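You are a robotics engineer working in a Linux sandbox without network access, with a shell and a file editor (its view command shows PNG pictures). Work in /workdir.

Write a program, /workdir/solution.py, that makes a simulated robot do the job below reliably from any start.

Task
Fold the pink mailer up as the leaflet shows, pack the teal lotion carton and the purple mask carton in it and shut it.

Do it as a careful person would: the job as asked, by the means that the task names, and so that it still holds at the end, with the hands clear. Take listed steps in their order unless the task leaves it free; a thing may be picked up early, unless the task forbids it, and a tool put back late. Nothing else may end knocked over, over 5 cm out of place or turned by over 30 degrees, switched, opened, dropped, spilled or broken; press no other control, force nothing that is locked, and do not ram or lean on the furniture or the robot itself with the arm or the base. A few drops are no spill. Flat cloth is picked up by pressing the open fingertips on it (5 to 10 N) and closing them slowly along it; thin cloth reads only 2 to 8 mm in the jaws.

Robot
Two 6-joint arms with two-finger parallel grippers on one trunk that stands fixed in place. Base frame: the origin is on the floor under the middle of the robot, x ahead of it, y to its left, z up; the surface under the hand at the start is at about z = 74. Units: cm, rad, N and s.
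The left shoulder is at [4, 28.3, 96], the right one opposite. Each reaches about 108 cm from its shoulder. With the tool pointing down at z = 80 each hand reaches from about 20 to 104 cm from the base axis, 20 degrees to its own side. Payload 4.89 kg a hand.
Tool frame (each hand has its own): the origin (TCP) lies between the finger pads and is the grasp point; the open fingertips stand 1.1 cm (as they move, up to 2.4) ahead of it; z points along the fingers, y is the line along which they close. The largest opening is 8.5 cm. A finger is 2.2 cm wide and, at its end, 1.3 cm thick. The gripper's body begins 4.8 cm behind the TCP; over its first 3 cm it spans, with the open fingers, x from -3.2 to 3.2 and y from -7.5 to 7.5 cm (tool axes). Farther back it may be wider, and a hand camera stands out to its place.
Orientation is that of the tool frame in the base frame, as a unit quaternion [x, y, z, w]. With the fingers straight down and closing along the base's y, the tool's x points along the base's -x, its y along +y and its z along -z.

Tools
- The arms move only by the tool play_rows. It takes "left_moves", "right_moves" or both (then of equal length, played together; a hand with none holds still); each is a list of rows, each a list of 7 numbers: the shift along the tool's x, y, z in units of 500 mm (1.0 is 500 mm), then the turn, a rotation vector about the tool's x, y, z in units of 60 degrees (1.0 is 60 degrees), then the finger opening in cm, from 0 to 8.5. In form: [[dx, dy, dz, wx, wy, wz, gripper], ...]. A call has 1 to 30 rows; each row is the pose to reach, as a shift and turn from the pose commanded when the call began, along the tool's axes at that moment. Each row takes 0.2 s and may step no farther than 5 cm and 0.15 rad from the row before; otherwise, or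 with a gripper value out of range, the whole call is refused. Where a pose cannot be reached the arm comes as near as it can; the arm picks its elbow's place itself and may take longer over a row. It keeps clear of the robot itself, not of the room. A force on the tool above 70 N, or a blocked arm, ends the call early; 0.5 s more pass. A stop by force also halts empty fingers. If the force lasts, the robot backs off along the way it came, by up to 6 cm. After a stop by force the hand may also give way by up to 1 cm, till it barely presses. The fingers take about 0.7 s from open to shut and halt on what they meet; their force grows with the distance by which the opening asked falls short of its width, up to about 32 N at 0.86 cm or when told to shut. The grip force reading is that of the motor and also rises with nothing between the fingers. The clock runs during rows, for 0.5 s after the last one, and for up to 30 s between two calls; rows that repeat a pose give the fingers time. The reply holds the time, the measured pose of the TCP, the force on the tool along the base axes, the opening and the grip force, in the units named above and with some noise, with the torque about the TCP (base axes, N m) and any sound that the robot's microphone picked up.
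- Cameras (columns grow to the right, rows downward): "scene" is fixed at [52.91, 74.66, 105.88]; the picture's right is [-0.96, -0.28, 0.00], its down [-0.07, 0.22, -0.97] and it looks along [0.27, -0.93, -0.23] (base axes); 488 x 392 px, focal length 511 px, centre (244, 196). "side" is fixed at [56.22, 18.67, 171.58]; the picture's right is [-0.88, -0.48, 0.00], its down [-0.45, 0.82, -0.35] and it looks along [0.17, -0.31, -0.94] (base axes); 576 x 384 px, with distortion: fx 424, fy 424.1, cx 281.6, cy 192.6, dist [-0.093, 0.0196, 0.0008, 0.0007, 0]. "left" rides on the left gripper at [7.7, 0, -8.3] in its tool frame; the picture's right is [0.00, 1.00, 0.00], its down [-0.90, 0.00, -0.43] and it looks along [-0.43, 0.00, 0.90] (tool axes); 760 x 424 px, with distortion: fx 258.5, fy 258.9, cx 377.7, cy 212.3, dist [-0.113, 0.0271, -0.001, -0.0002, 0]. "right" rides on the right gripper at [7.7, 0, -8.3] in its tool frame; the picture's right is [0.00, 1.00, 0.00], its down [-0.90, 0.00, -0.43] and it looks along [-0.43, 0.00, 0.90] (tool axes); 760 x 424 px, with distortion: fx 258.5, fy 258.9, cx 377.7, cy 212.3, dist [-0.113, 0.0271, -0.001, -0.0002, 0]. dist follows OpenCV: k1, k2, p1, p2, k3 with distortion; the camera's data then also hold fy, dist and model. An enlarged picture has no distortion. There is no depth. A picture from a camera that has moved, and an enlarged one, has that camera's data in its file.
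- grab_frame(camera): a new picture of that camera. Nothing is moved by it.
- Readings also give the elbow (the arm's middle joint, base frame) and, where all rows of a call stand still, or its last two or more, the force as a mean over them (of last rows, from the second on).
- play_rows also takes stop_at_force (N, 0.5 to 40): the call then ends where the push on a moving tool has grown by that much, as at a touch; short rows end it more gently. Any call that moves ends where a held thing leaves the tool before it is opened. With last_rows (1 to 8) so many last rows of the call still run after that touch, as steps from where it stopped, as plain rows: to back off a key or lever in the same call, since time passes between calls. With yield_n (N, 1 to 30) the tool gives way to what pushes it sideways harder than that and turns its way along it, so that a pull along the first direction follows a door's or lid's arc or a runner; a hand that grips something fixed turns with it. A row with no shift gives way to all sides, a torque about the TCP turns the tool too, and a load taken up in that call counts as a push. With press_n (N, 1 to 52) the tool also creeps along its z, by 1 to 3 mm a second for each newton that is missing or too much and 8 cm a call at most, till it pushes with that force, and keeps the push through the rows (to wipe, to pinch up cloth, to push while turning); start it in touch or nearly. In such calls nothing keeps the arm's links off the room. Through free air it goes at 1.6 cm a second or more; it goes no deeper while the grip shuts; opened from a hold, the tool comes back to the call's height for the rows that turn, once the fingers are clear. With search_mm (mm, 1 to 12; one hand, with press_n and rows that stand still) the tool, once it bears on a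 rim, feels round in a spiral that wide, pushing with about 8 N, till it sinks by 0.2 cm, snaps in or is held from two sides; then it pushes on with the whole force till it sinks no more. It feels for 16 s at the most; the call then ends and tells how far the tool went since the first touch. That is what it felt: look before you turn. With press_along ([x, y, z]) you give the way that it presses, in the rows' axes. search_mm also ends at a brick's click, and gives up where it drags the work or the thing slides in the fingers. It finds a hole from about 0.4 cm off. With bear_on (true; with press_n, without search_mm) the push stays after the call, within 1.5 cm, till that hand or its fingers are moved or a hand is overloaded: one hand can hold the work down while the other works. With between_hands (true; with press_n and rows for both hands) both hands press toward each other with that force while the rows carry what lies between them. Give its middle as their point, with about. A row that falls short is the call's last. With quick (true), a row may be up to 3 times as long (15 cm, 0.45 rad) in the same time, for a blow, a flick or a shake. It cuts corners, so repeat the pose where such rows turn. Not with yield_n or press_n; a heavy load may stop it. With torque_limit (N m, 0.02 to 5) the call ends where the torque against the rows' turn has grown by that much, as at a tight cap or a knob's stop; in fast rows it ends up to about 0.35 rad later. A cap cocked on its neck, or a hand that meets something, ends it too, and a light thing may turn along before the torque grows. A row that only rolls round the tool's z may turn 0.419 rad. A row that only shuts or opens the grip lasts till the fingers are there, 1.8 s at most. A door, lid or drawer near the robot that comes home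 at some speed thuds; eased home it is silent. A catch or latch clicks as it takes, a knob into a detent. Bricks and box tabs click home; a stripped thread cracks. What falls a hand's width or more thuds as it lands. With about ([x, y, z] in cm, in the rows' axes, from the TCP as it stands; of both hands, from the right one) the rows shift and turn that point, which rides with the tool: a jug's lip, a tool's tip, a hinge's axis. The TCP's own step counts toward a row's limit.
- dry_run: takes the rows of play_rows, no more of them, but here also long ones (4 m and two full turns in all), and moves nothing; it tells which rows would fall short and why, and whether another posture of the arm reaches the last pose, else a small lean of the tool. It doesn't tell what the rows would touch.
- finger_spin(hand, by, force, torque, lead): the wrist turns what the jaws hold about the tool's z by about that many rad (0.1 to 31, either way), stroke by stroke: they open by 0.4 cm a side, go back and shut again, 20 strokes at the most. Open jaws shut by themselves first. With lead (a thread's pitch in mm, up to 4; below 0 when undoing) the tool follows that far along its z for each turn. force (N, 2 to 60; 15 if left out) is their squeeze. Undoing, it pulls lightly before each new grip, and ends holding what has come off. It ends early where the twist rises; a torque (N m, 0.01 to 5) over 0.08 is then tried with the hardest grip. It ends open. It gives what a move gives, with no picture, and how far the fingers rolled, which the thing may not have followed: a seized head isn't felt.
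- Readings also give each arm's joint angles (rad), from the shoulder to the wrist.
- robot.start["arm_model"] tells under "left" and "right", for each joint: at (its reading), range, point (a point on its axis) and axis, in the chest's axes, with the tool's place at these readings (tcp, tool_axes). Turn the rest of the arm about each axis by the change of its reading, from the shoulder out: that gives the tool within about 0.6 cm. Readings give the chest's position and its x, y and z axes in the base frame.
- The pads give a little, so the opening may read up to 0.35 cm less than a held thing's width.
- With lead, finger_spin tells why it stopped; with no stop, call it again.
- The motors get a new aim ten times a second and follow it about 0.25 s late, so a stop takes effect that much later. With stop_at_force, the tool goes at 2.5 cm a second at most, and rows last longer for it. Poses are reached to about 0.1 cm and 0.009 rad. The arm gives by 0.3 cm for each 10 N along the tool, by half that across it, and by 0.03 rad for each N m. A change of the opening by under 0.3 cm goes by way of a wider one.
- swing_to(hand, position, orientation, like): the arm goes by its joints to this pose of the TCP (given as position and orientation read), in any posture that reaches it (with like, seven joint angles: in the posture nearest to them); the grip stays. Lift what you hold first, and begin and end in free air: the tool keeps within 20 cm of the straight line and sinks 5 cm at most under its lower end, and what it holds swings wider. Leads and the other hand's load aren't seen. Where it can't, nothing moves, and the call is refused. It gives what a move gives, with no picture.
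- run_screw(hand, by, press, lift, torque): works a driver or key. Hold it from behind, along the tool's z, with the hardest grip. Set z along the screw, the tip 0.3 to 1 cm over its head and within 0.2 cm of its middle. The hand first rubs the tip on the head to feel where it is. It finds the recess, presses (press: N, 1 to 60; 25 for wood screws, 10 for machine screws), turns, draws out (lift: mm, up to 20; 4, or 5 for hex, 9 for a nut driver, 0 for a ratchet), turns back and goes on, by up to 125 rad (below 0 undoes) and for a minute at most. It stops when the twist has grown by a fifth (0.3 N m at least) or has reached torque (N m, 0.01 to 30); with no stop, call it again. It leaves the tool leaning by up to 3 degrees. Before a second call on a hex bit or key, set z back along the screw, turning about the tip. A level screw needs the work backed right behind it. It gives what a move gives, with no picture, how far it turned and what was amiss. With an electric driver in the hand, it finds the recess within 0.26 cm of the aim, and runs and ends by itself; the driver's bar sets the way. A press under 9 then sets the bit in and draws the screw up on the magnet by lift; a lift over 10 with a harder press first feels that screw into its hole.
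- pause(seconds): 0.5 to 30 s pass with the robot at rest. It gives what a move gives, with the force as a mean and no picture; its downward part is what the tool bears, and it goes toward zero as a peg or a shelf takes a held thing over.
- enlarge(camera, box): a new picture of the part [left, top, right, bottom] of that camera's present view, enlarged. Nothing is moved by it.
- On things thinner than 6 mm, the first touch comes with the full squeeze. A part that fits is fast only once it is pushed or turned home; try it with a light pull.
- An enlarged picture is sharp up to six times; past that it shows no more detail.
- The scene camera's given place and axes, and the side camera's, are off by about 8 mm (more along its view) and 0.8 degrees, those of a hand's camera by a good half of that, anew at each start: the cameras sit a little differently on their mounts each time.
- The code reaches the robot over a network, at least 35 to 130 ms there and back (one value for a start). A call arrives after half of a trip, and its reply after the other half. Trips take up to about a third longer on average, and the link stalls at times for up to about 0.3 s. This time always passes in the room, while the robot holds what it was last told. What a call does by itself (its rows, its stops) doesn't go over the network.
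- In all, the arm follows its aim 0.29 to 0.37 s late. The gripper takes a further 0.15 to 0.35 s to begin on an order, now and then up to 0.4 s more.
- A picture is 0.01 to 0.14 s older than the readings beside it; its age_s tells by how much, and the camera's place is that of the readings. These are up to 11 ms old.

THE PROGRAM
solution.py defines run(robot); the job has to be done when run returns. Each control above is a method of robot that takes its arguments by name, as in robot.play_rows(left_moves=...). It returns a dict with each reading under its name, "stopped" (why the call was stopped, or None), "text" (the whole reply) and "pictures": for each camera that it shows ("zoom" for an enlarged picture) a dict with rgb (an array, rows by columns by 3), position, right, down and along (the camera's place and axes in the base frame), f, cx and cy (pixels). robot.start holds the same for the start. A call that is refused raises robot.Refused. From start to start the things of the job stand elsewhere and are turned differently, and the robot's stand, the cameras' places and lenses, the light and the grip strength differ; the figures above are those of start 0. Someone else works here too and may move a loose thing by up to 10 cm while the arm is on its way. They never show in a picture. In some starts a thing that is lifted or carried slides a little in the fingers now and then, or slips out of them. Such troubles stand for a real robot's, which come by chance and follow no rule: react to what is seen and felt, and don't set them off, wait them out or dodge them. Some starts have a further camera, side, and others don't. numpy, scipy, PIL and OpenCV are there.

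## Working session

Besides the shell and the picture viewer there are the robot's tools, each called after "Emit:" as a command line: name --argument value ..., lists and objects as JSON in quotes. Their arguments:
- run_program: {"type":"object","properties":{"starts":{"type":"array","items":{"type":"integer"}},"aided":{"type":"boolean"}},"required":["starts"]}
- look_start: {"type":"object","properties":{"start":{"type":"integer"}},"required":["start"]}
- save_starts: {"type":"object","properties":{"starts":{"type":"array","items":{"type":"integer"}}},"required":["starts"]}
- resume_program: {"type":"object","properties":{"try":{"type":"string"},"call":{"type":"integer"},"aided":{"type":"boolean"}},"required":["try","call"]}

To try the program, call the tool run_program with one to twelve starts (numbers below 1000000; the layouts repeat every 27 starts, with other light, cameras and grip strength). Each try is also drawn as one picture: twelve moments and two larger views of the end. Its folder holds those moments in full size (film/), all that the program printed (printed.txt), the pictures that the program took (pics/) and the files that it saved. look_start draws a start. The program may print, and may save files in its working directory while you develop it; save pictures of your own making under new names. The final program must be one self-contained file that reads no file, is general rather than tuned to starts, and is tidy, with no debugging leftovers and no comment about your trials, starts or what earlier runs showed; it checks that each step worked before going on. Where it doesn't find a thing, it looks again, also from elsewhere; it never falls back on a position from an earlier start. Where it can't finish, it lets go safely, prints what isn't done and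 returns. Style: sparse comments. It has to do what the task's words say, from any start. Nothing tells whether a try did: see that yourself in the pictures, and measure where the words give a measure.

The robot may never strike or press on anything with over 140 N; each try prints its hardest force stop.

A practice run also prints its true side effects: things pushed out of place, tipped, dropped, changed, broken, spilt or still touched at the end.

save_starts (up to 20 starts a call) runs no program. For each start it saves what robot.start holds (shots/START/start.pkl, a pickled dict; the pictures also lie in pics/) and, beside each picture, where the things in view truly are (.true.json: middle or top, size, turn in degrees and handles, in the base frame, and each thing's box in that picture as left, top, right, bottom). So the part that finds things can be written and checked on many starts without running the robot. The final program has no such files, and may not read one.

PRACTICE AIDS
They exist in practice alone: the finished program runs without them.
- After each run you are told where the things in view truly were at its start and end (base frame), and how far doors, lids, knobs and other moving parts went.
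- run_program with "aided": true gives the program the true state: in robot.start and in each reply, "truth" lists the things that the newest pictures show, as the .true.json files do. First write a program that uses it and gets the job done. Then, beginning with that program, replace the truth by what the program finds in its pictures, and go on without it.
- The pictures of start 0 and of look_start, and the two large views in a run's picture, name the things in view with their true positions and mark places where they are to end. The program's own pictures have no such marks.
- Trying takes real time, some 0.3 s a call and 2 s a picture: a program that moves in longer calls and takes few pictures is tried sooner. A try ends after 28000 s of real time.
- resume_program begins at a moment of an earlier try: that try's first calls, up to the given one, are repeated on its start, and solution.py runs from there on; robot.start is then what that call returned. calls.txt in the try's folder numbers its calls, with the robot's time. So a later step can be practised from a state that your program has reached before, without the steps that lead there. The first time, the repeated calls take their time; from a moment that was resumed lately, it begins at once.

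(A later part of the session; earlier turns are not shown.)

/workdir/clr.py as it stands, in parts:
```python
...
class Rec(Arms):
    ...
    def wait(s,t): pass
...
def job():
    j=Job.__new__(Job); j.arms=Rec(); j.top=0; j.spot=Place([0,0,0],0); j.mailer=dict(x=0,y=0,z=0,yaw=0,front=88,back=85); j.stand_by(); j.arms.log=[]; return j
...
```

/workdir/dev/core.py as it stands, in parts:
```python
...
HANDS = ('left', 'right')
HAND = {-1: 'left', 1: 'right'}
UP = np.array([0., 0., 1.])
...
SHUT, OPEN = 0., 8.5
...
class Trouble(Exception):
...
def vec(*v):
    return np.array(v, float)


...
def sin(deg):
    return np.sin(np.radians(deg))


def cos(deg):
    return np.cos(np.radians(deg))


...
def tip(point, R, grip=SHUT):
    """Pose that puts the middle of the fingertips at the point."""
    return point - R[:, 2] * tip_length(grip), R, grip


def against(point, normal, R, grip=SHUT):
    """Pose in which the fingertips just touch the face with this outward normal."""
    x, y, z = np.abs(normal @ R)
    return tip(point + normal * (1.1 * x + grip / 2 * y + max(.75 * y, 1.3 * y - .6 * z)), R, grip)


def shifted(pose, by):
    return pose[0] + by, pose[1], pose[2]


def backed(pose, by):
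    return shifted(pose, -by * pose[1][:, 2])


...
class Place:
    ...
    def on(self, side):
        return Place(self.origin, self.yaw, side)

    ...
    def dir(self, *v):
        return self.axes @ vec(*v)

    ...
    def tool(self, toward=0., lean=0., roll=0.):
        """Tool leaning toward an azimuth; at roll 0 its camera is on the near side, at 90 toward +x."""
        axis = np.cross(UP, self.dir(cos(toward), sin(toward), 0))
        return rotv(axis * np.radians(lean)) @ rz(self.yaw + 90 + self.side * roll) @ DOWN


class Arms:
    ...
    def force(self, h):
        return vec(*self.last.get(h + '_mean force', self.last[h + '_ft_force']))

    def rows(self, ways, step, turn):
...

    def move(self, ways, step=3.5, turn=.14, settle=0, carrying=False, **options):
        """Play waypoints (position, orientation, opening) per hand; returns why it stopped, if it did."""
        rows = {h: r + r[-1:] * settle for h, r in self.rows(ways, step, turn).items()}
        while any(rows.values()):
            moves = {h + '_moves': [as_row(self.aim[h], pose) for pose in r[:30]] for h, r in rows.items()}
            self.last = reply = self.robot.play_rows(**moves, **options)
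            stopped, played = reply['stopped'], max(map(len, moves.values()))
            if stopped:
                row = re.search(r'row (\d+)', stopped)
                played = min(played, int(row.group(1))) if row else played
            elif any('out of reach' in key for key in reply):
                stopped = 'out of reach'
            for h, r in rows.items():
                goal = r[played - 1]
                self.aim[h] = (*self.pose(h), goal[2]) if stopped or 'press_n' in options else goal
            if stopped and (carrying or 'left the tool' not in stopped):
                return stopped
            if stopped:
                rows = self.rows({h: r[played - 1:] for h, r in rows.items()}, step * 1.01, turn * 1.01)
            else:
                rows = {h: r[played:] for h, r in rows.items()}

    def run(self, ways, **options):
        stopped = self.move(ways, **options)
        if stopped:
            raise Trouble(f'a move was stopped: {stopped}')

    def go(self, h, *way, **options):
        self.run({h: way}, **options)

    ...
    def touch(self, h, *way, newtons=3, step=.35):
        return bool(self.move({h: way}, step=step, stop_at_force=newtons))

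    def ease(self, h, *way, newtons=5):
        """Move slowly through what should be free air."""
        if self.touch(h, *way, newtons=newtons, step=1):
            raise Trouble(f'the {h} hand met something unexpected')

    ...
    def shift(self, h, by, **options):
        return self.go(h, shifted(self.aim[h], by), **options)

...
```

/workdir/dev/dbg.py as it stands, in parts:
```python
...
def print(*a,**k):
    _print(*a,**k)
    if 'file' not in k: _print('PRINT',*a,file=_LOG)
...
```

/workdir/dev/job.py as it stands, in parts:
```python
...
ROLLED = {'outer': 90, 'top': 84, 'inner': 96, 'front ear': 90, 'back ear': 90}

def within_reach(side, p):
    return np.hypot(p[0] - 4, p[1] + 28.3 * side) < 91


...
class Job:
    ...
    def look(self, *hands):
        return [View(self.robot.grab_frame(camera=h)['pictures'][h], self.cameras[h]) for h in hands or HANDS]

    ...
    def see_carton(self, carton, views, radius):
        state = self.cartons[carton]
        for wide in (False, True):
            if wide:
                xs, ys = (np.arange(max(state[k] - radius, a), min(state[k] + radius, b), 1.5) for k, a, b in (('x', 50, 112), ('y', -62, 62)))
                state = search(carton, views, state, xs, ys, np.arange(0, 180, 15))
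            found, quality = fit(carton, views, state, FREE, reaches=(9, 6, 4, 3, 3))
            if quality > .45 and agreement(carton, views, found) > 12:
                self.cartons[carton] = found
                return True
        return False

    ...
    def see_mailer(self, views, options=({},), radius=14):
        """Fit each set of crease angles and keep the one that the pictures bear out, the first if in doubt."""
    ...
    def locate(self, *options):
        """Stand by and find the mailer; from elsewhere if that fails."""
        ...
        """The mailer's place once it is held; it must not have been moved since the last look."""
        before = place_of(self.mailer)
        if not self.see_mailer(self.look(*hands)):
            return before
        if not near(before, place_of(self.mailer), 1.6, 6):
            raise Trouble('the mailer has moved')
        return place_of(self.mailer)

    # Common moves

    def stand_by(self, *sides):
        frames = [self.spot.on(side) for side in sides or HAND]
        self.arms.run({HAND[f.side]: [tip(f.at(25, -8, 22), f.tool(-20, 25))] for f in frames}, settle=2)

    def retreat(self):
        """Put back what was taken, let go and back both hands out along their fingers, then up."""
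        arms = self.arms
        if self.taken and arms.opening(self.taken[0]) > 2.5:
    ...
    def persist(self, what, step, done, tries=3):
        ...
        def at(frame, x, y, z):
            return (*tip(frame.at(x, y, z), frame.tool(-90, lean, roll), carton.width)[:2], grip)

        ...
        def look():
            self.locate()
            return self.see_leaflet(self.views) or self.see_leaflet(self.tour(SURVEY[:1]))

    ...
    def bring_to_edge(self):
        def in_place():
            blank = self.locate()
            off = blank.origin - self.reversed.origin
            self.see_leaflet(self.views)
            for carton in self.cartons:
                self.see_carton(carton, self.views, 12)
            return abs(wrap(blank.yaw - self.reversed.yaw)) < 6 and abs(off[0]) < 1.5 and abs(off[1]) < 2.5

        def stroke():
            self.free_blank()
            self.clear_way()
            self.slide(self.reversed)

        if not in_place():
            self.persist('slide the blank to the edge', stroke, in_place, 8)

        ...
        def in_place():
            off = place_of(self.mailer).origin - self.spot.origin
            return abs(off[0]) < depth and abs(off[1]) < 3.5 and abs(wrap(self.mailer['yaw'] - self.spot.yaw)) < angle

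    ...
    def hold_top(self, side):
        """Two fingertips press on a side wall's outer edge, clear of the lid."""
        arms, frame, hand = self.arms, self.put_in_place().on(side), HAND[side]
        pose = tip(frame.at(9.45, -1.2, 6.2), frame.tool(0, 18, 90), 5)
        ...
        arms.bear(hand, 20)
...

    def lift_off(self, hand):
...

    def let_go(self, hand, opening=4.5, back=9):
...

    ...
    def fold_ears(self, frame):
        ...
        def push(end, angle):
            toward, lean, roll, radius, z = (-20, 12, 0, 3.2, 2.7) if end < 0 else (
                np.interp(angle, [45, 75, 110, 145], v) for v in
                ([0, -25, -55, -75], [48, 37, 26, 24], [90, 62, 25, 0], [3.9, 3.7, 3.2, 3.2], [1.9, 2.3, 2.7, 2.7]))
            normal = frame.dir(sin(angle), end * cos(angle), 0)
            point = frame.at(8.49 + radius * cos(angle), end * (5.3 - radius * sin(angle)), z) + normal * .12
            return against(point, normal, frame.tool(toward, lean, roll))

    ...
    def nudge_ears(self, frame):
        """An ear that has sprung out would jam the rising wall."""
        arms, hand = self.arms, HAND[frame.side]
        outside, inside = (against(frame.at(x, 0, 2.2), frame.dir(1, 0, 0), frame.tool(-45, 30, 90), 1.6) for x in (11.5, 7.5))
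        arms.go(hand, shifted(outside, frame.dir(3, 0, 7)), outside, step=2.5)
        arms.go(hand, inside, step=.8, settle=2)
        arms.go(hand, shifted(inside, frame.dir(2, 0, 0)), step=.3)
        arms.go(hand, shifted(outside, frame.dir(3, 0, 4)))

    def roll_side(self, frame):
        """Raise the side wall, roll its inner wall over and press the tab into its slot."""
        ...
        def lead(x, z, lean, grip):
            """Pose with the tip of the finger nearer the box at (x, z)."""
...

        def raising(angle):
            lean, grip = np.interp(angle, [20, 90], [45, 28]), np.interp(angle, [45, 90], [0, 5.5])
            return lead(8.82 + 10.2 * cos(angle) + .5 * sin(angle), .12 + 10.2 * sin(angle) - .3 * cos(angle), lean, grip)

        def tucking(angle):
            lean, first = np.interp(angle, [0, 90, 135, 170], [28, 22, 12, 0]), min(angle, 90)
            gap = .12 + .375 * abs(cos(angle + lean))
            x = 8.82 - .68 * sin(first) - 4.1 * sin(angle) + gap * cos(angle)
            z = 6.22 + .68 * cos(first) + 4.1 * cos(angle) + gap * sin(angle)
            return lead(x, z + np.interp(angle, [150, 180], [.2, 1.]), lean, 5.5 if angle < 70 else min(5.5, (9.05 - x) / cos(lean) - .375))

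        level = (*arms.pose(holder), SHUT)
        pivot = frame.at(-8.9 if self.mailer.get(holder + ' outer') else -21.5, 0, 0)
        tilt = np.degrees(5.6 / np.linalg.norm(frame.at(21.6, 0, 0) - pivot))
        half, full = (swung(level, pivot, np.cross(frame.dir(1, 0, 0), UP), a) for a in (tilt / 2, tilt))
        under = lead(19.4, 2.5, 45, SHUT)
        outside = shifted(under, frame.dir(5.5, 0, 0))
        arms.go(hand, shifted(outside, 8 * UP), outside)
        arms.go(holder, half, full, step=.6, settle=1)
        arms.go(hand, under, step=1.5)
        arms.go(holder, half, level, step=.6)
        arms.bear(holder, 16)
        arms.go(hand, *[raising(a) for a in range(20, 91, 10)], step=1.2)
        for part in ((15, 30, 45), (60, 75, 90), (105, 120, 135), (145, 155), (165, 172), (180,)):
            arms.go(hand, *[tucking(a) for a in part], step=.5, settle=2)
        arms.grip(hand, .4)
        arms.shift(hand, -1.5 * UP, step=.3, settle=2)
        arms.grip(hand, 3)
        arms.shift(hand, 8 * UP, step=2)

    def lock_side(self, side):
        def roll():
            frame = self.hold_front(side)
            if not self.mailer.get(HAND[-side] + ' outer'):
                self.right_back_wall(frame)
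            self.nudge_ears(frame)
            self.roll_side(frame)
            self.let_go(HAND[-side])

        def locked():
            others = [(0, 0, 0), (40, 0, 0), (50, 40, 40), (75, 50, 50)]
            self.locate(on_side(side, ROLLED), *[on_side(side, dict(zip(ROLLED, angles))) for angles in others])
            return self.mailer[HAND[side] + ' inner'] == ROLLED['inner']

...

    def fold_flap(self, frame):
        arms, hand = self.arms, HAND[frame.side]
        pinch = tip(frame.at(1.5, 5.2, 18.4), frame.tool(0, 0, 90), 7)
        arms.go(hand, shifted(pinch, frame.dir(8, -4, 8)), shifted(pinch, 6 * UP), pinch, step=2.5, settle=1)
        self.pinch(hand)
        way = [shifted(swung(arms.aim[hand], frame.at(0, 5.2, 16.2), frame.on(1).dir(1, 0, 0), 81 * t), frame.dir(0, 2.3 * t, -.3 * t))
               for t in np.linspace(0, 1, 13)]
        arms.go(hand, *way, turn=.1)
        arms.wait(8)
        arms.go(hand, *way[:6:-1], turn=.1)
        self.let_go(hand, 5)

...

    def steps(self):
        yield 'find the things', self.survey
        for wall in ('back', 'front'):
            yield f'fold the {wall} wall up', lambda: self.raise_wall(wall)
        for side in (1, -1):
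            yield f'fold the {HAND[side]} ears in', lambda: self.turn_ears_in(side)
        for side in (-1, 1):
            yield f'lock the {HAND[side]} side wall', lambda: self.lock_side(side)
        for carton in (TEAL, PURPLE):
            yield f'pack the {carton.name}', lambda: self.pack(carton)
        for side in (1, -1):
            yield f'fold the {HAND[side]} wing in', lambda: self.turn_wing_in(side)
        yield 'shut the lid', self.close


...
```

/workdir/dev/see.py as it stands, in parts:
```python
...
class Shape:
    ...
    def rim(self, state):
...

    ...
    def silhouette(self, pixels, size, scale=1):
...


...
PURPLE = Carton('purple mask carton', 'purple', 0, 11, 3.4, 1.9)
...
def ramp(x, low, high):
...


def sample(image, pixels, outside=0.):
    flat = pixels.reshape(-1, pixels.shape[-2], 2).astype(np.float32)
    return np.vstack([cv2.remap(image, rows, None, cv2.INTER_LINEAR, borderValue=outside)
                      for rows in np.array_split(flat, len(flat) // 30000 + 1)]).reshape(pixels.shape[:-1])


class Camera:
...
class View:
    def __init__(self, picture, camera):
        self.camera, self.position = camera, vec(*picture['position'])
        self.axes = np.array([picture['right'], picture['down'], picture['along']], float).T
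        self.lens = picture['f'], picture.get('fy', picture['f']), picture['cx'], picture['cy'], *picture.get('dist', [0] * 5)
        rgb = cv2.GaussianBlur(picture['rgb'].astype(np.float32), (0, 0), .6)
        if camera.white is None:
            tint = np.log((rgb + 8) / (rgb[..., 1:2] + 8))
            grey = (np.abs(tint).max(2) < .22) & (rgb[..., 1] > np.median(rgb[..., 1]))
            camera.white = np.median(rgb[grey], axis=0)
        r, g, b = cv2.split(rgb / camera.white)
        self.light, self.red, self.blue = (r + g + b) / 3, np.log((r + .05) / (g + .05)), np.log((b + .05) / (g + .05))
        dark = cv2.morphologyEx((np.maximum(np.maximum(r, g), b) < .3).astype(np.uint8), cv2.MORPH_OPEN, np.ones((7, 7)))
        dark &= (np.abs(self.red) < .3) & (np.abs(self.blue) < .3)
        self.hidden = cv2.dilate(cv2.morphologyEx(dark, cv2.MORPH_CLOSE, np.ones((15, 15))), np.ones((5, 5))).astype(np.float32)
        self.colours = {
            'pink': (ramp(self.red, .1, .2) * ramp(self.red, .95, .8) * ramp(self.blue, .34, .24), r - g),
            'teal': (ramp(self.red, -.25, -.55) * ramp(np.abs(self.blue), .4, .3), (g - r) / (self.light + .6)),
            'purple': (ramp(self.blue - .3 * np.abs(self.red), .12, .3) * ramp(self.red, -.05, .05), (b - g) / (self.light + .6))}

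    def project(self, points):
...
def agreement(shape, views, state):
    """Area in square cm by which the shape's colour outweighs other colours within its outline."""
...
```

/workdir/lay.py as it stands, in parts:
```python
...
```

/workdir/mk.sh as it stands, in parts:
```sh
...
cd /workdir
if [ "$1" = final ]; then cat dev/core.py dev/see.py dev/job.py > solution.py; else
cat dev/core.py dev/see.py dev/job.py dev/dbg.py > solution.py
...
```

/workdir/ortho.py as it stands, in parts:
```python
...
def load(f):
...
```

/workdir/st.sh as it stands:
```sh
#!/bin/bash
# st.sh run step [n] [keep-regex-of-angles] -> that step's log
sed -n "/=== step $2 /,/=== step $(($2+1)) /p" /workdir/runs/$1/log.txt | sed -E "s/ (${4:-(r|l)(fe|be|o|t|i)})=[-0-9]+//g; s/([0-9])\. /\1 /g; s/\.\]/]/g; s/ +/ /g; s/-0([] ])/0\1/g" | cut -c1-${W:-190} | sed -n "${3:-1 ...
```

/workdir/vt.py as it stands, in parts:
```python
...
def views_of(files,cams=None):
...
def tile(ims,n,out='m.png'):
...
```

```bash
cd /workdir; sed -n 20,60p dev/lib0.py | cut -c1-200; for s in 1 3 7 8 10 12; do grep -E 'roll_side:117[23]' runs/046_start$s/log.txt | awk '{h=substr($4,1,1); a=""; for(i=1;i<=NF;i++){ if($i ~ "^"h"(t|i)=") a=a"/"substr($i,4); if($i ~ /click/) a=a" CLICK"}; match($0,h"F[^g]*g[0-9.]+"); f=substr($0,RSTART+2,RLENGTH-2); gsub(/[ .]+\]g.*/,"]",f); gsub(/\. +/," ",f); printf "%s%s; ", f, a; if($3~/1173/) print ""}' | tr -s ' '; done
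```

```text
        return np.array(s.last[h+'_position'],float),Rot.from_quat(s.last[h+'_orientation']).as_matrix()
    def force(s,h):
        return np.array(s.last.get(h+'_mean force',s.last[h+'_ft_force']),float)
    def expand(s,h,way,step,turn):
        p,R=s.cmd[h]; g=s.grip[h]; out=[]
        for w in way:
            p1=p if w[0] is None else np.asarray(w[0],float); R1=R if w[1] is None else w[1]
            g1=w[2] if len(w)>2 and w[2] is not None else g
            rv=Rot.from_matrix(R.T@R1).as_rotvec()
            n=max(1,int(np.ceil(max(np.linalg.norm(p1-p)/step,np.linalg.norm(rv)/turn)-1e-6)))
            for i in range(1,n+1): out.append((p+(p1-p)*i/n,R@rotv(rv*i/n),g+(g1-g)*i/n))
            p,R,g=p1,R1,g1
        return out
    def move(s,left=None,right=None,step=4.,turn=.14,say=None,**kw):
        ways={h:s.expand(h,w,step,turn) for h,w in (('left',left),('right',right)) if w}
        n=max(len(w) for w in ways.values())
        for w in ways.values(): w+=[w[-1]]*(n-len(w))
        for i in range(0,n,30):
            a={}
            for h,w in ways.items():
                p0,R0=s.cmd[h]
                a[h+'_moves']=[[*map(float,R0.T@(p-p0)/50),*map(float,Rot.from_matrix(R0.T@R).as_rotvec()/np.radians(60)),float(np.clip(g,0,8.5))] for p,R,g in w[i:i+30]]
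            s.last=r=s.r.play_rows(**a,**kw)
            for h,w in ways.items():
                p,R,g=w[i:i+30][-1]; s.grip[h]=g
                s.cmd[h]=s.pose(h) if r['stopped'] or 'press_n' in kw else (p,R)
            if r['stopped']: break
        extra={k[:30]:str(v)[:90] for k,v in r.items() if k not in('text','truth','pictures','time','stopped') and v is not None and not any(k.endswith(e) for e in('position','orientation','force','mo
        extra={k:v for k,v in extra.items() if 'still' not in k and 'stopped in' not in k and 'stops so' not in k}
        if r['stopped'] and 'as much as was asked' not in r['stopped']: print('!!',r['stopped'])
        if say or extra: print('t%.1f'%r['time'],say or '','STOP' if r['stopped'] else '',*[f"| {h[0]} p{s.pose(h)[0]} e{s.pose(h)[0]-ways[h][-1][0]} a{np.degrees(Rot.from_matrix(s.pose(h)[1].T@ways[h
        return r
    def truth(s,grab=None):
        r=s.r.grab_frame(camera=grab) if grab else s.last
        t=r['truth']
        if isinstance(t,dict): t=t.get('things',t)
        return {x['name'].replace('pink mailer ',''):x for x in t}
def project(c,P):
    d=np.asarray(P,float)-np.asarray(c['position']); z=d@c['along']
    x=d@c['right']/z; y=d@c['down']/z
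    if 'dist' in c:
[0 1 1]/39/13; [ 0 -0 1]/91/10; [ 1 -1 2]/94/47; [ 1 -1 1]/94/63; [-1 -3 1]/82/86; [-1 -1 1]/74/107; [ 1 0 -1]/74/106; 
[-0 -2 1]/28/27; [0 0 2]/79/25; [ 0 -0 3]/95/45; [ 0 -0 2]/96/61; [1 2 1]/80/89; [-0 -1 1]/78/102; [-1 -1 -3]/80/100 CLICK; [-0 -0 0]/80/100; 
[1 2 1]/39/12; [-0 0 1]/90/9; [ 0 -1 1]/95/46; [-1 -1 1]/95/63; [-2 -6 2]/82/86; [-2 -3 1]/80/101; [-2 -2 0]/80/100 CLICK; [-1 -4 -0]/80/100; 
[ 1 -1 2]/24/29; [0 0 1]/74/28; [0 0 2]/96/46; [1 0 1]/96/62; [1 3 0]/82/86; [-1 -1 -1]/74/106; [ 0 -1 -1]/75/106; 
[1 2 1]/38/13; [ 0 -0 1]/89/10; [-0 -1 2]/98/40; [ 0 -1 1]/98/59; [ 2 -0 1]/76/94; [0 0 1]/70/108; [-0 -3 -2]/70/109; [-1 -3 -0]/71/109; 
[-0 -2 1]/41/13; [ 0 -2 1]/92/9; [0 0 3]/98/40; [-1 -0 0]/97/35; [ 1 -0 2]/98/54; [-1 6 0]/96/65; [-1 3 0]/72/101; [-2 -0 1]/70/110; 
[0 2 0]/38/13; [ 1 -0 1]/89/11; [ 0 -1 1]/99/41; [-1 -1 1]/98/59; [-2 -4 0]/84/82; [-1 -3 -1]/80/100 CLICK; [ 1 2 -1]/80/99; [1 2 0]/81/99; 
[ 0 -2 1]/40/13; [ 0 -0 2]/89/10; [ 1 -3 4]/98/38; [-0 -3 4]/98/56; [2 2 0]/96/65; [-1 1 0]/75/97; [-0 -4 -0]/70/110; 
[1 2 1]/38/13; [0 0 1]/88/10; [-0 -1 2]/99/42; [-1 -1 1]/98/59; [-2 -4 1]/82/85; [-1 -1 2]/80/99 CLICK; [-1 -1 -0]/80/99; [ 0 -0 0]/81/100; 
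[-0 -1 1]/39/13; [ 1 -0 1]/90/10; [-0 1 1]/98/41; [0 1 1]/98/58; [-2 -1 1]/76/94; [-2 3 -0]/72/108; [-3 1 -0]/72/108; 
[-0 2 1]/39/13; [0 0 1]/91/9; [-0 -1 2]/98/42; [ 0 -1 1]/98/59; [ 1 -4 -0]/84/82; [-1 -2 0]/79/100; [-1 1 0]/81/98 CLICK; [1 1 0]/81/99; 
[ 1 -2 1]/38/15; [-0 -1 1]/87/13; [-0 0 2]/98/41; [0 1 2]/98/59; [-0 5 -1]/89/75; [-0 2 -0]/70/107; [-2 -1 -1]/70/110; 
```

```bash
cd /workdir; cat vt.py | head -30; ls runs/046_start3/pics | grep png | tr '\n' ' ' | cut -c1-900
```

```text
import glob,json,time,sys
exec(open('/workdir/dev/core.py').read()); exec(open('/workdir/dev/see.py').read())
np.set_printoptions(precision=2, suppress=True, linewidth=170)
from lay import things,layout
def pic(f):
    c=json.load(open(f[:-4]+'.json')); c['rgb']=cv2.imread(f)[...,::-1].copy(); return c
def views_of(files,cams=None):
    cams=cams or {h:Camera() for h in HANDS}; o=[]
    for f in files:
        p=pic(f); v=View(p,cams['left' if 'left' in f else 'right']); v.rgb=p['rgb']; o.append(v)
    return o,cams
def overlay(v,items,zoom=1,crop=None):
    im=cv2.resize(v.rgb,None,fx=zoom,fy=zoom,interpolation=cv2.INTER_CUBIC); P=[]
    for shape,st in items:
        keep,skin,px,n=border(shape,st,v); k2,_,found,_,_=edges(shape,st,v,3); P+=list(v.project(shape.rim(st)))
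        for p in px: cv2.circle(im,tuple(np.round(((p+.5)*zoom-.5)*8).astype(int)),8,(0,0,255),-1,cv2.LINE_AA,3)
        for p in found: cv2.circle(im,tuple(np.round(((p+.5)*zoom-.5)*8).astype(int)),6,(255,255,0),-1,cv2.LINE_AA,3)
    if crop:
        c=(np.min(P,0)+np.max(P,0))/2*zoom; im=cv2.getRectSubPix(im,crop,tuple(map(float,c)))
    return im
def tile(ims,n,out='m.png'):
    ims=list(ims)+[ims[0]*0]*(-len(ims)%n)
    cv2.imwrite(out,np.vstack([np.hstack(ims[i:i+n]) for i in range(0,len(ims),n)])[...,::-1])
def fmt(st): return ' '.join(f'{k}={v:.2f}' for k,v in st.items())
000_left.png 000_right.png 000_scene.png 000_side.png 002_left.png 003_right.png 006_left.png 007_right.png 010_left.png 011_right.png 014_left.png 015_right.png 018_left.png 032_left.png 033_right.png 042_right.png 056_left.png 057_right.png 060_left.png 061_right.png 070_left.png 071_right.png 076_left.png 077_right.png 086_left.png 087_right.png 091_left.png 105_left.png 106_right.png 117_left.png 118_right.png 122_left.png 133_left.png 134_right.png 140_right.png 158_left.png 159_right.png 165_left.png 183_left.png 184_right.png 189_left.png 219_left.png 220_right.png 226_right.png 252_left.png 253_right.png 256_left.png 262_right.png 269_left.png 270_right.png 272_left.png 276_right.png 283_left.png 284_right.png 286_left.png 289_left.png 290_right.png 292_left.png 293_right.png 295_left.png 296_right.png 299_right.png 306_left.png 312_left.png 313_right.png 315_left.png 322_right.p
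```

```bash
cd /workdir; cat > v1.py <<'E'
exec(open('vt.py').read())
import pickle
d=pickle.load(open('runs/046_start3/job8.pkl','rb')); cams={h:Camera() for h in HANDS}
for h,(m,w) in d['cams'].items(): cams[h].mount,cams[h].white=m,w; print(h,w)
V,_=views_of(['runs/046_start3/pics/276_right.png','runs/046_start3/pics/284_right.png'],cams); st=d['cartons']['purple']
ims=[]
for v in V:
    print(agreement(PURPLE,[v],st)); m=PURPLE.silhouette(v.project(PURPLE.rim(st)),v.hidden.shape)>0
    print(np.percentile(v.red[m],[10,50,90]),np.percentile(v.blue[m],[10,50,90]),np.percentile(v.light[m],[10,50,90]))
    ims+=[v.rgb,np.dstack([v.colours['purple'][0],v.colours['pink'][0],v.hidden]).__mul__(255).astype(np.uint8)]
tile(ims,2)
E
python3 v1.py
```

```text
left [173.31 179.63 168.75]
right [174.84 181.43 172.12]
6.325007003857957
[-0.05  0.03  0.38] [0.16 0.35 0.7 ] [0.38 0.44 0.59]
25.656168184134373
[0.08 0.21 0.29] [0.19 0.45 0.61] [0.4  0.65 0.93]
```

View /workdir/m.png

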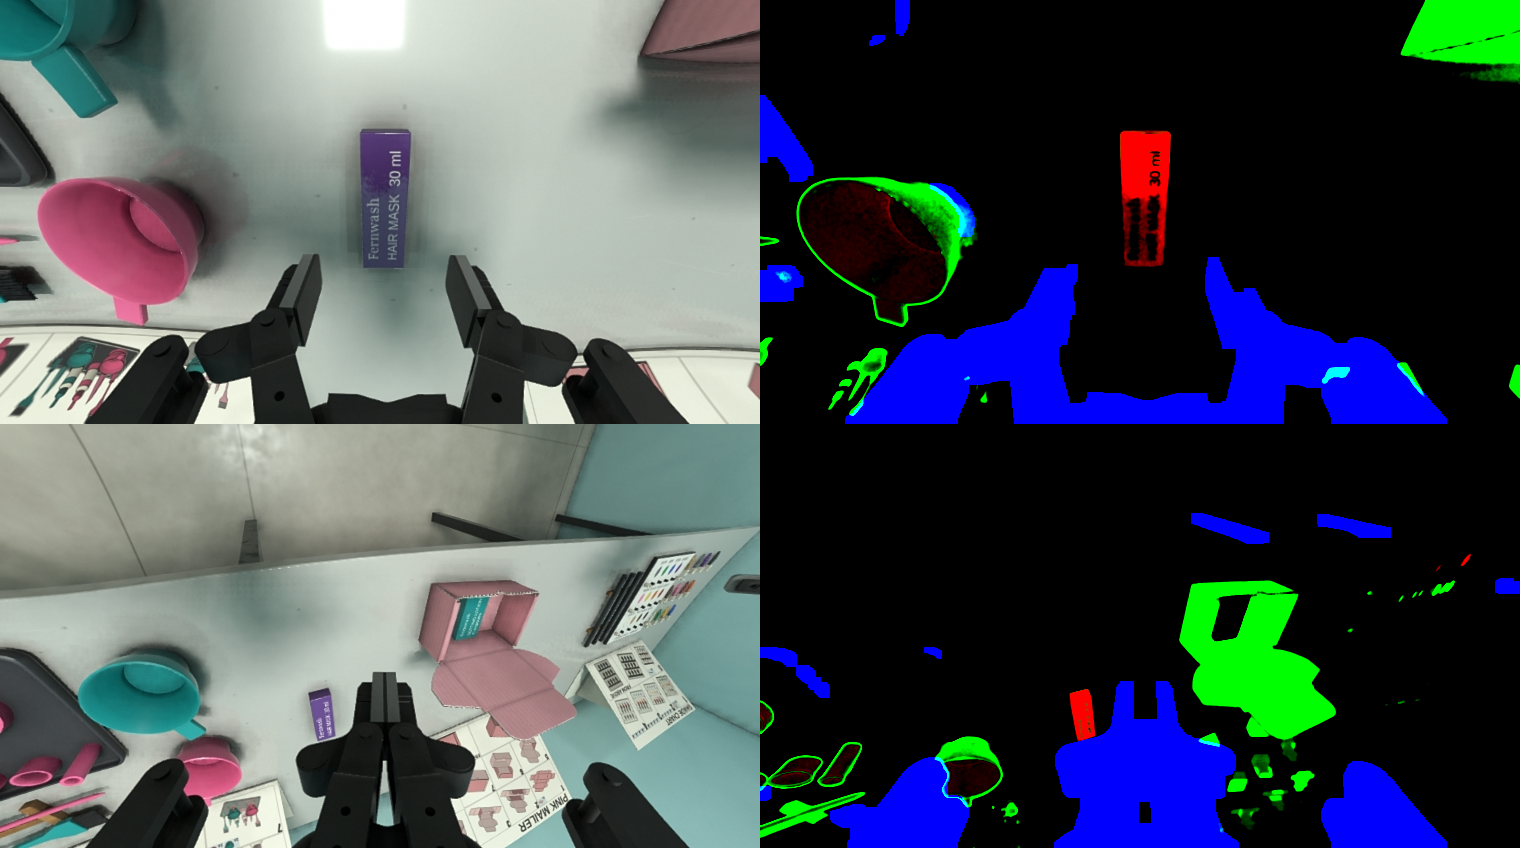

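```bash
cd /workdir; python3 - <<'E'
def edit(p,pairs):
    s=open(p).read()
    for a,b in pairs:
        assert s.count(a)==1,(s.count(a),a)
        s=s.replace(a,b)
    open(p,'w').write(s)
edit('dev/see.py',[("""            'teal': (ramp(self.red, -.25, -.55) * ramp(np.abs(self.blue), .4, .3), (g - r) / (self.light + .6)),
            'purple': (ramp(self.blue - .3 * np.abs(self.red), .12, .3) * ramp(self.red, -.05, .05), (b - g) / (self.light + .6))}
""","""            'teal': (filled(ramp(self.red, -.25, -.55) * ramp(np.abs(self.blue), .4, .3)), (g - r) / (self.light + .6)),
            'purple': (filled(ramp(self.blue - .3 * np.abs(self.red), .1, .24) * ramp(self.red, -.16, -.06) * ramp(self.red, .9, .7)),
                       (b - g) / (self.light + .6))}
"""),
("""def sample(image""","""def filled(mask):
    return cv2.morphologyEx(mask, cv2.MORPH_CLOSE, np.ones((5, 5)))


def sample(image""")])
edit('dev/core.py',[("""            for h, r in rows.items():
                goal = r[played - 1]
                self.aim[h] = (*self.pose(h), goal[2]) if stopped or 'press_n' in options else goal
""","""            for h, r in rows.items():
                goal, at_rest = r[played - 1], settle > 1 and played == len(r) and np.linalg.norm(self.force(h)) < 1.5
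                self.aim[h] = (*self.pose(h), goal[2]) if stopped or 'press_n' in options or at_rest and rest else goal
"""),("settle=0, carrying=False, **options):","settle=0, carrying=False, rest=False, **options):")])
edit('dev/core.py',[("""                goal, at_rest = r[played - 1], settle > 1 and played == len(r) and np.linalg.norm(self.force(h)) < 1.5
                self.aim[h] = (*self.pose(h), goal[2]) if stopped or 'press_n' in options or at_rest and rest else goal
""","""                goal = r[played - 1]
                self.aim[h] = (*self.pose(h), goal[2]) if stopped or 'press_n' in options else goal
"""),("settle=0, carrying=False, rest=False, **options):","settle=0, carrying=False, **options):"),
("""    def run(self, ways, **options):""","""    def rest(self, ways, **options):
        \"\"\"End in free air, where the measured pose is the commanded one; a press leaves the two apart.\"\"\"
        self.run(ways, settle=2, **options)
        for h in ways:
            self.aim[h] = (*self.pose(h), self.aim[h][2])

    def run(self, ways, **options):""")])
p='dev/job.py'
edit(p,[("self.arms.run({HAND[f.side]: [tip(f.at(25, -8, 22), f.tool(-20, 25))] for f in frames}, settle=2)","self.arms.rest({HAND[f.side]: [tip(f.at(25, -8, 22), f.tool(-20, 25))] for f in frames})"),
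("agreement(carton, views, found) > 12","agreement(carton, views, found) > 9"),
("(-20, 12, 0, 3.2, 2.7) if end < 0","(-20, 12, 0, 3.2, 2.4) if end < 0"),("[1.9, 2.3, 2.7, 2.7]","[1.9, 2.2, 2.4, 2.4]"),
("""        outside, inside = (against(frame.at(x, 0, 2.2), frame.dir(1, 0, 0), frame.tool(-45, 30, 90), 1.6) for x in (11.5, 7.5))
        arms.go(hand, shifted(outside, frame.dir(3, 0, 7)), outside, step=2.5)
        arms.go(hand, inside, step=.8, settle=2)
        arms.go(hand, shifted(inside, frame.dir(2, 0, 0)), step=.3)
        arms.go(hand, shifted(outside, frame.dir(3, 0, 4)))
""","""        for y, z in ((-1.8, 7), (1.8, 0)):
            outside, inside = (against(frame.at(x, y, 2), frame.dir(1, 0, 0), frame.tool(-50, 28)) for x in (11, 7.9))
            arms.go(hand, shifted(outside, frame.dir(z / 3, 0, z)), outside, step=2.5)
            arms.go(hand, inside, step=.8, settle=2)
            arms.go(hand, shifted(inside, frame.dir(1.6, 0, 0)), step=.3)
        arms.go(hand, outside, shifted(outside, frame.dir(4, -2, 4)))
"""),
("under = lead(19.4, 2.5, 45, SHUT)","under = lead(19.4, 2.1, 45, SHUT)"),
(".12 + 10.2 * sin(angle) - .3 * cos(angle), lean, grip)","10.2 * sin(angle) - .3 * cos(angle) - .3, lean, grip)"),
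("np.interp(angle, [150, 180], [.2, 1.])","np.interp(angle, [150, 180], [-.3, .5])"),
("""        arms.grip(hand, .4)
        arms.shift(hand, -1.5 * UP, step=.3, settle=2)
        arms.grip(hand, 3)
        arms.shift(hand, 8 * UP, step=2)
""","""        if arms.grip(hand, .4) > 1.5:
            raise Trouble('the inner wall has not rolled in')
        arms.shift(hand, -1.5 * UP, step=.3, settle=2)
        arms.grip(hand, 3)
        arms.shift(hand, 6.5 * UP, step=2)

    def press_home(self, frame):
        arms, hand = self.arms, HAND[frame.side]
        pose = tip(frame.at(8.45, -.6, 6.4), frame.tool(-90, 10))
        arms.go(hand, shifted(pose, 2 * UP), settle=3)
        arms.go(hand, shifted(pose, -1 * UP), step=.4, settle=3)
        arms.go(hand, shifted(pose, 1 * UP), shifted(pose, 7 * UP), step=1.5)
"""),
("""            self.roll_side(frame)
            self.let_go(HAND[-side])
""","""            self.roll_side(frame)
            self.let_go(HAND[-side])
            self.press_home(frame)
"""),
("return self.mailer[HAND[side] + ' inner'] == ROLLED['inner']","return self.mailer[HAND[side] + ' inner'] == ROLLED['inner'] and self.mailer[HAND[side] + ' outer'] > 85"),
("""        if not in_place():
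            self.persist('carry the mailer into place'""","""        if not in_place() and max(abs(self.mailer.get(part, 0)) for part in ('lid', 'flap')) < 15:
            self.persist('carry the mailer into place'"""),
("""    # Common moves
""","""    def glance(self, side, *options):
        \"\"\"Look with one hand while the other holds on.\"\"\"
        self.stand_by(side)
        if not self.see_mailer(self.look(HAND[side]), options):
            raise Trouble('the mailer is not seen')

    # Common moves
"""),
])
s=open(p).read()
i=s.index("    def fold_flap(self, frame):"); j=s.index("    def steps(self):")
s=s[:i]+'''    def lid_angle(self):
        return self.mailer['back'] + self.mailer.get('lid', 0) - 90

    def fold_flap(self, frame):
        arms, hand = self.arms, HAND[frame.side]

        def hold(lid, lean, grip=SHUT):
            y, z = flap_crease(lid) + 2.2 * vec(-sin(lean), cos(lean))
            return (*tip(frame.at(1.5, y, z), frame.tool(-90, lean, 90), 7)[:2], grip)

        lid = max(self.lid_angle(), 0)
        lean = np.clip(lid + self.mailer.get('flap', 0), 0, 75)
        pinch = hold(lid, lean, 7)
        arms.go(hand, shifted(backed(pinch, 8), frame.dir(8, -4, 0)), backed(pinch, 6), step=2.5)
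        arms.ease(hand, pinch)
        self.pinch(hand)
        way = [hold(lid + (-13 - lid) * t, lean + (81 - lean) * t) for t in np.linspace(0, 1, 13)]
        arms.go(hand, *way, step=1.5, turn=.1)
        arms.wait(8)
        arms.go(hand, hold(-8, 45), turn=.1)
        self.let_go(hand, 5)

    def shut_lid(self, frame):
        arms, hand = self.arms, HAND[frame.side]

        def jaws(lid, flap=None, lean=0.):
            """One fingertip on the lid behind the flap's crease, the other on the flap or wide open."""
            crease, below, grip = flap_crease(lid), np.interp(lid, [0, 40], [1.3, 2.4]), OPEN
            back = crease + below * vec(sin(lid), -cos(lid)) + .12 * vec(cos(lid), sin(lid))
            if flap is not None:
                a = lid + flap
                span = back - crease - vec(.12 * cos(a) - 3.4 * sin(a), .12 * sin(a) + 3.4 * cos(a))
                lean, grip = np.degrees(np.arctan2(span[1], span[0])), np.linalg.norm(span)
            y, z = back - grip / 2 * vec(cos(lean), sin(lean))
            return tip(frame.at(0, y, z - np.interp(lid, [20, 50], [0, .45])), frame.tool(-90, lean, 90), grip)

        first = min(self.lid_angle() - 8, 45)
        above = shifted(jaws(first, lean=12), 7.5 * UP)
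        arms.go(hand, shifted(above, frame.dir(8, -7, 2)), shifted(above, frame.dir(0, -4, 1)), above, step=2.5)
        arms.ease(hand, jaws(first))
        arms.go(hand, *[jaws(first + (50 - first) * t, lean=-14 * t ** .5) for t in np.linspace(0, 1, 7)], step=.8)
        for part in ((40, 52, 64, 75), (90, 100, 110)):
            arms.go(hand, *[jaws(50, a) for a in part], step=.5, turn=.07, settle=1)
        arms.go(hand, jaws(55, 110), jaws(60, 110), jaws(65, 108), step=.5, turn=.07, settle=1)
        arms.go(hand, jaws(66, lean=20), *[jaws(a, lean=10) for a in (72, 80, 86, 91)], step=.5, turn=.07)
        arms.wait(10)
        arms.go(hand, shifted(arms.aim[hand], 2 * UP), step=1)
        arms.shift(hand, 12 * UP)

    def right_front_wall(self, frame):
        """The tuck flap spreads the front wall on its way in; push it back against the flap."""
        arms, hand = self.arms, HAND[frame.side]
        outside, home = (against(frame.at(0, y, 4.2), frame.dir(0, -1, 0), frame.tool(-90, 30)) for y in (-8.5, -5.1))
        arms.go(hand, shifted(outside, 7 * UP), outside, step=2.5)
        arms.touch(hand, home, newtons=12, step=.5)
        arms.wait(2)
        arms.go(hand, outside, shifted(outside, 9 * UP), step=1.5)

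    def close(self):
        def shut():
            side = -1 if self.mailer['y'] > 0 else 1
            frame = self.hold_top(-side)
            if self.mailer.get('flap', 0) < 30:
                self.fold_flap(frame)
                self.glance(side, *LIDS[1:])
            if self.mailer['flap'] < 30:
                raise Trouble('the tuck flap is not folded')
            self.shut_lid(frame)
            self.glance(side, *LIDS)
            if self.mailer['lid'] > 75:
                self.right_front_wall(frame)
            self.lift_off(HAND[-side])

        self.persist('shut the lid', shut, lambda: self.locate(*LIDS) and self.mailer['lid'] > 75)

'''+s[j:]
s=s.replace("""

def within_reach(""","""LIDS = [{'lid': a, 'flap': b} for a, b in ((90, 88), (0, 45), (30, 50), (58, 65), (0, 0), (25, 0), (55, 0))]


def flap_crease(lid):
    return vec(5.3 - 9.96 * sin(lid), 6.22 + 9.96 * cos(lid))


def within_reach(""",1)
open(p,'w').write(s)
E
sed -n 8,16p dev/job.py; python3 v1.py
```

```text
FREE = {'x': 9, 'y': 9, 'yaw': 20}
ROLLED = {'outer': 90, 'top': 84, 'inner': 96, 'front ear': 90, 'back ear': 90}
LIDS = [{'lid': a, 'flap': b} for a, b in ((90, 88), (0, 45), (30, 50), (58, 65), (0, 0), (25, 0), (55, 0))]


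def flap_crease(lid):
    return vec(5.3 - 9.96 * sin(lid), 6.22 + 9.96 * cos(lid))


left [173.31 179.63 168.75]
right [174.84 181.43 172.12]
31.51292594278369
[-0.05  0.03  0.38] [0.16 0.35 0.7 ] [0.38 0.44 0.59]
30.058998107518118
[0.08 0.21 0.29] [0.19 0.45 0.61] [0.4  0.65 0.93]
```

```bash
cd /workdir && cat mk.sh && wc -l dev/*.py && ls runs | tail -20
```

```text
#!/bin/bash
# mk.sh FIRST LAST [job.pkl] -> debug build ; mk.sh final
cd /workdir
if [ "$1" = final ]; then cat dev/core.py dev/see.py dev/job.py > solution.py; else
cat dev/core.py dev/see.py dev/job.py dev/dbg.py > solution.py
python3 - "$@" >> solution.py <<'P'
import sys,zlib
import os; a=sys.argv; print(f'FIRST,LAST,MAXCALLS={a[1]},{a[2]},{os.environ.get("N",900)}')
print('import zlib; RESUME=zlib.decompress(%r)'%zlib.compress(open(a[3],'rb').read()) if len(a)>3 else 'RESUME=None')
P
fi
python3 -m py_compile solution.py
     6 dev/aid.py
   221 dev/core.py
    74 dev/dbg.py
    27 dev/e1.py
    14 dev/e2.py
    39 dev/e3.py
    17 dev/e4.py
    37 dev/e5.py
    28 dev/e6.py
    41 dev/e7.py
    33 dev/e8.py
    26 dev/e9.py
   812 dev/job.py
   755 dev/job_v44.py
    23 dev/kin.py
    76 dev/lib0.py
    12 dev/main.py
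    18 dev/p1.py
    14 dev/s1.py
    10 dev/s2.py
   320 dev/see.py
   311 dev/steps.py
   311 dev/steps_old.py
     6 dev/x1.py
    14 dev/x2.py
  3245 total
042_start5
043_start5
044_start0
044_start12
044_start13
044_start17
044_start21
044_start22
044_start4
044_start5
044_start9
045_start9
046_start1
046_start10
046_start12
046_start15
046_start2
046_start3
046_start7
046_start8
```

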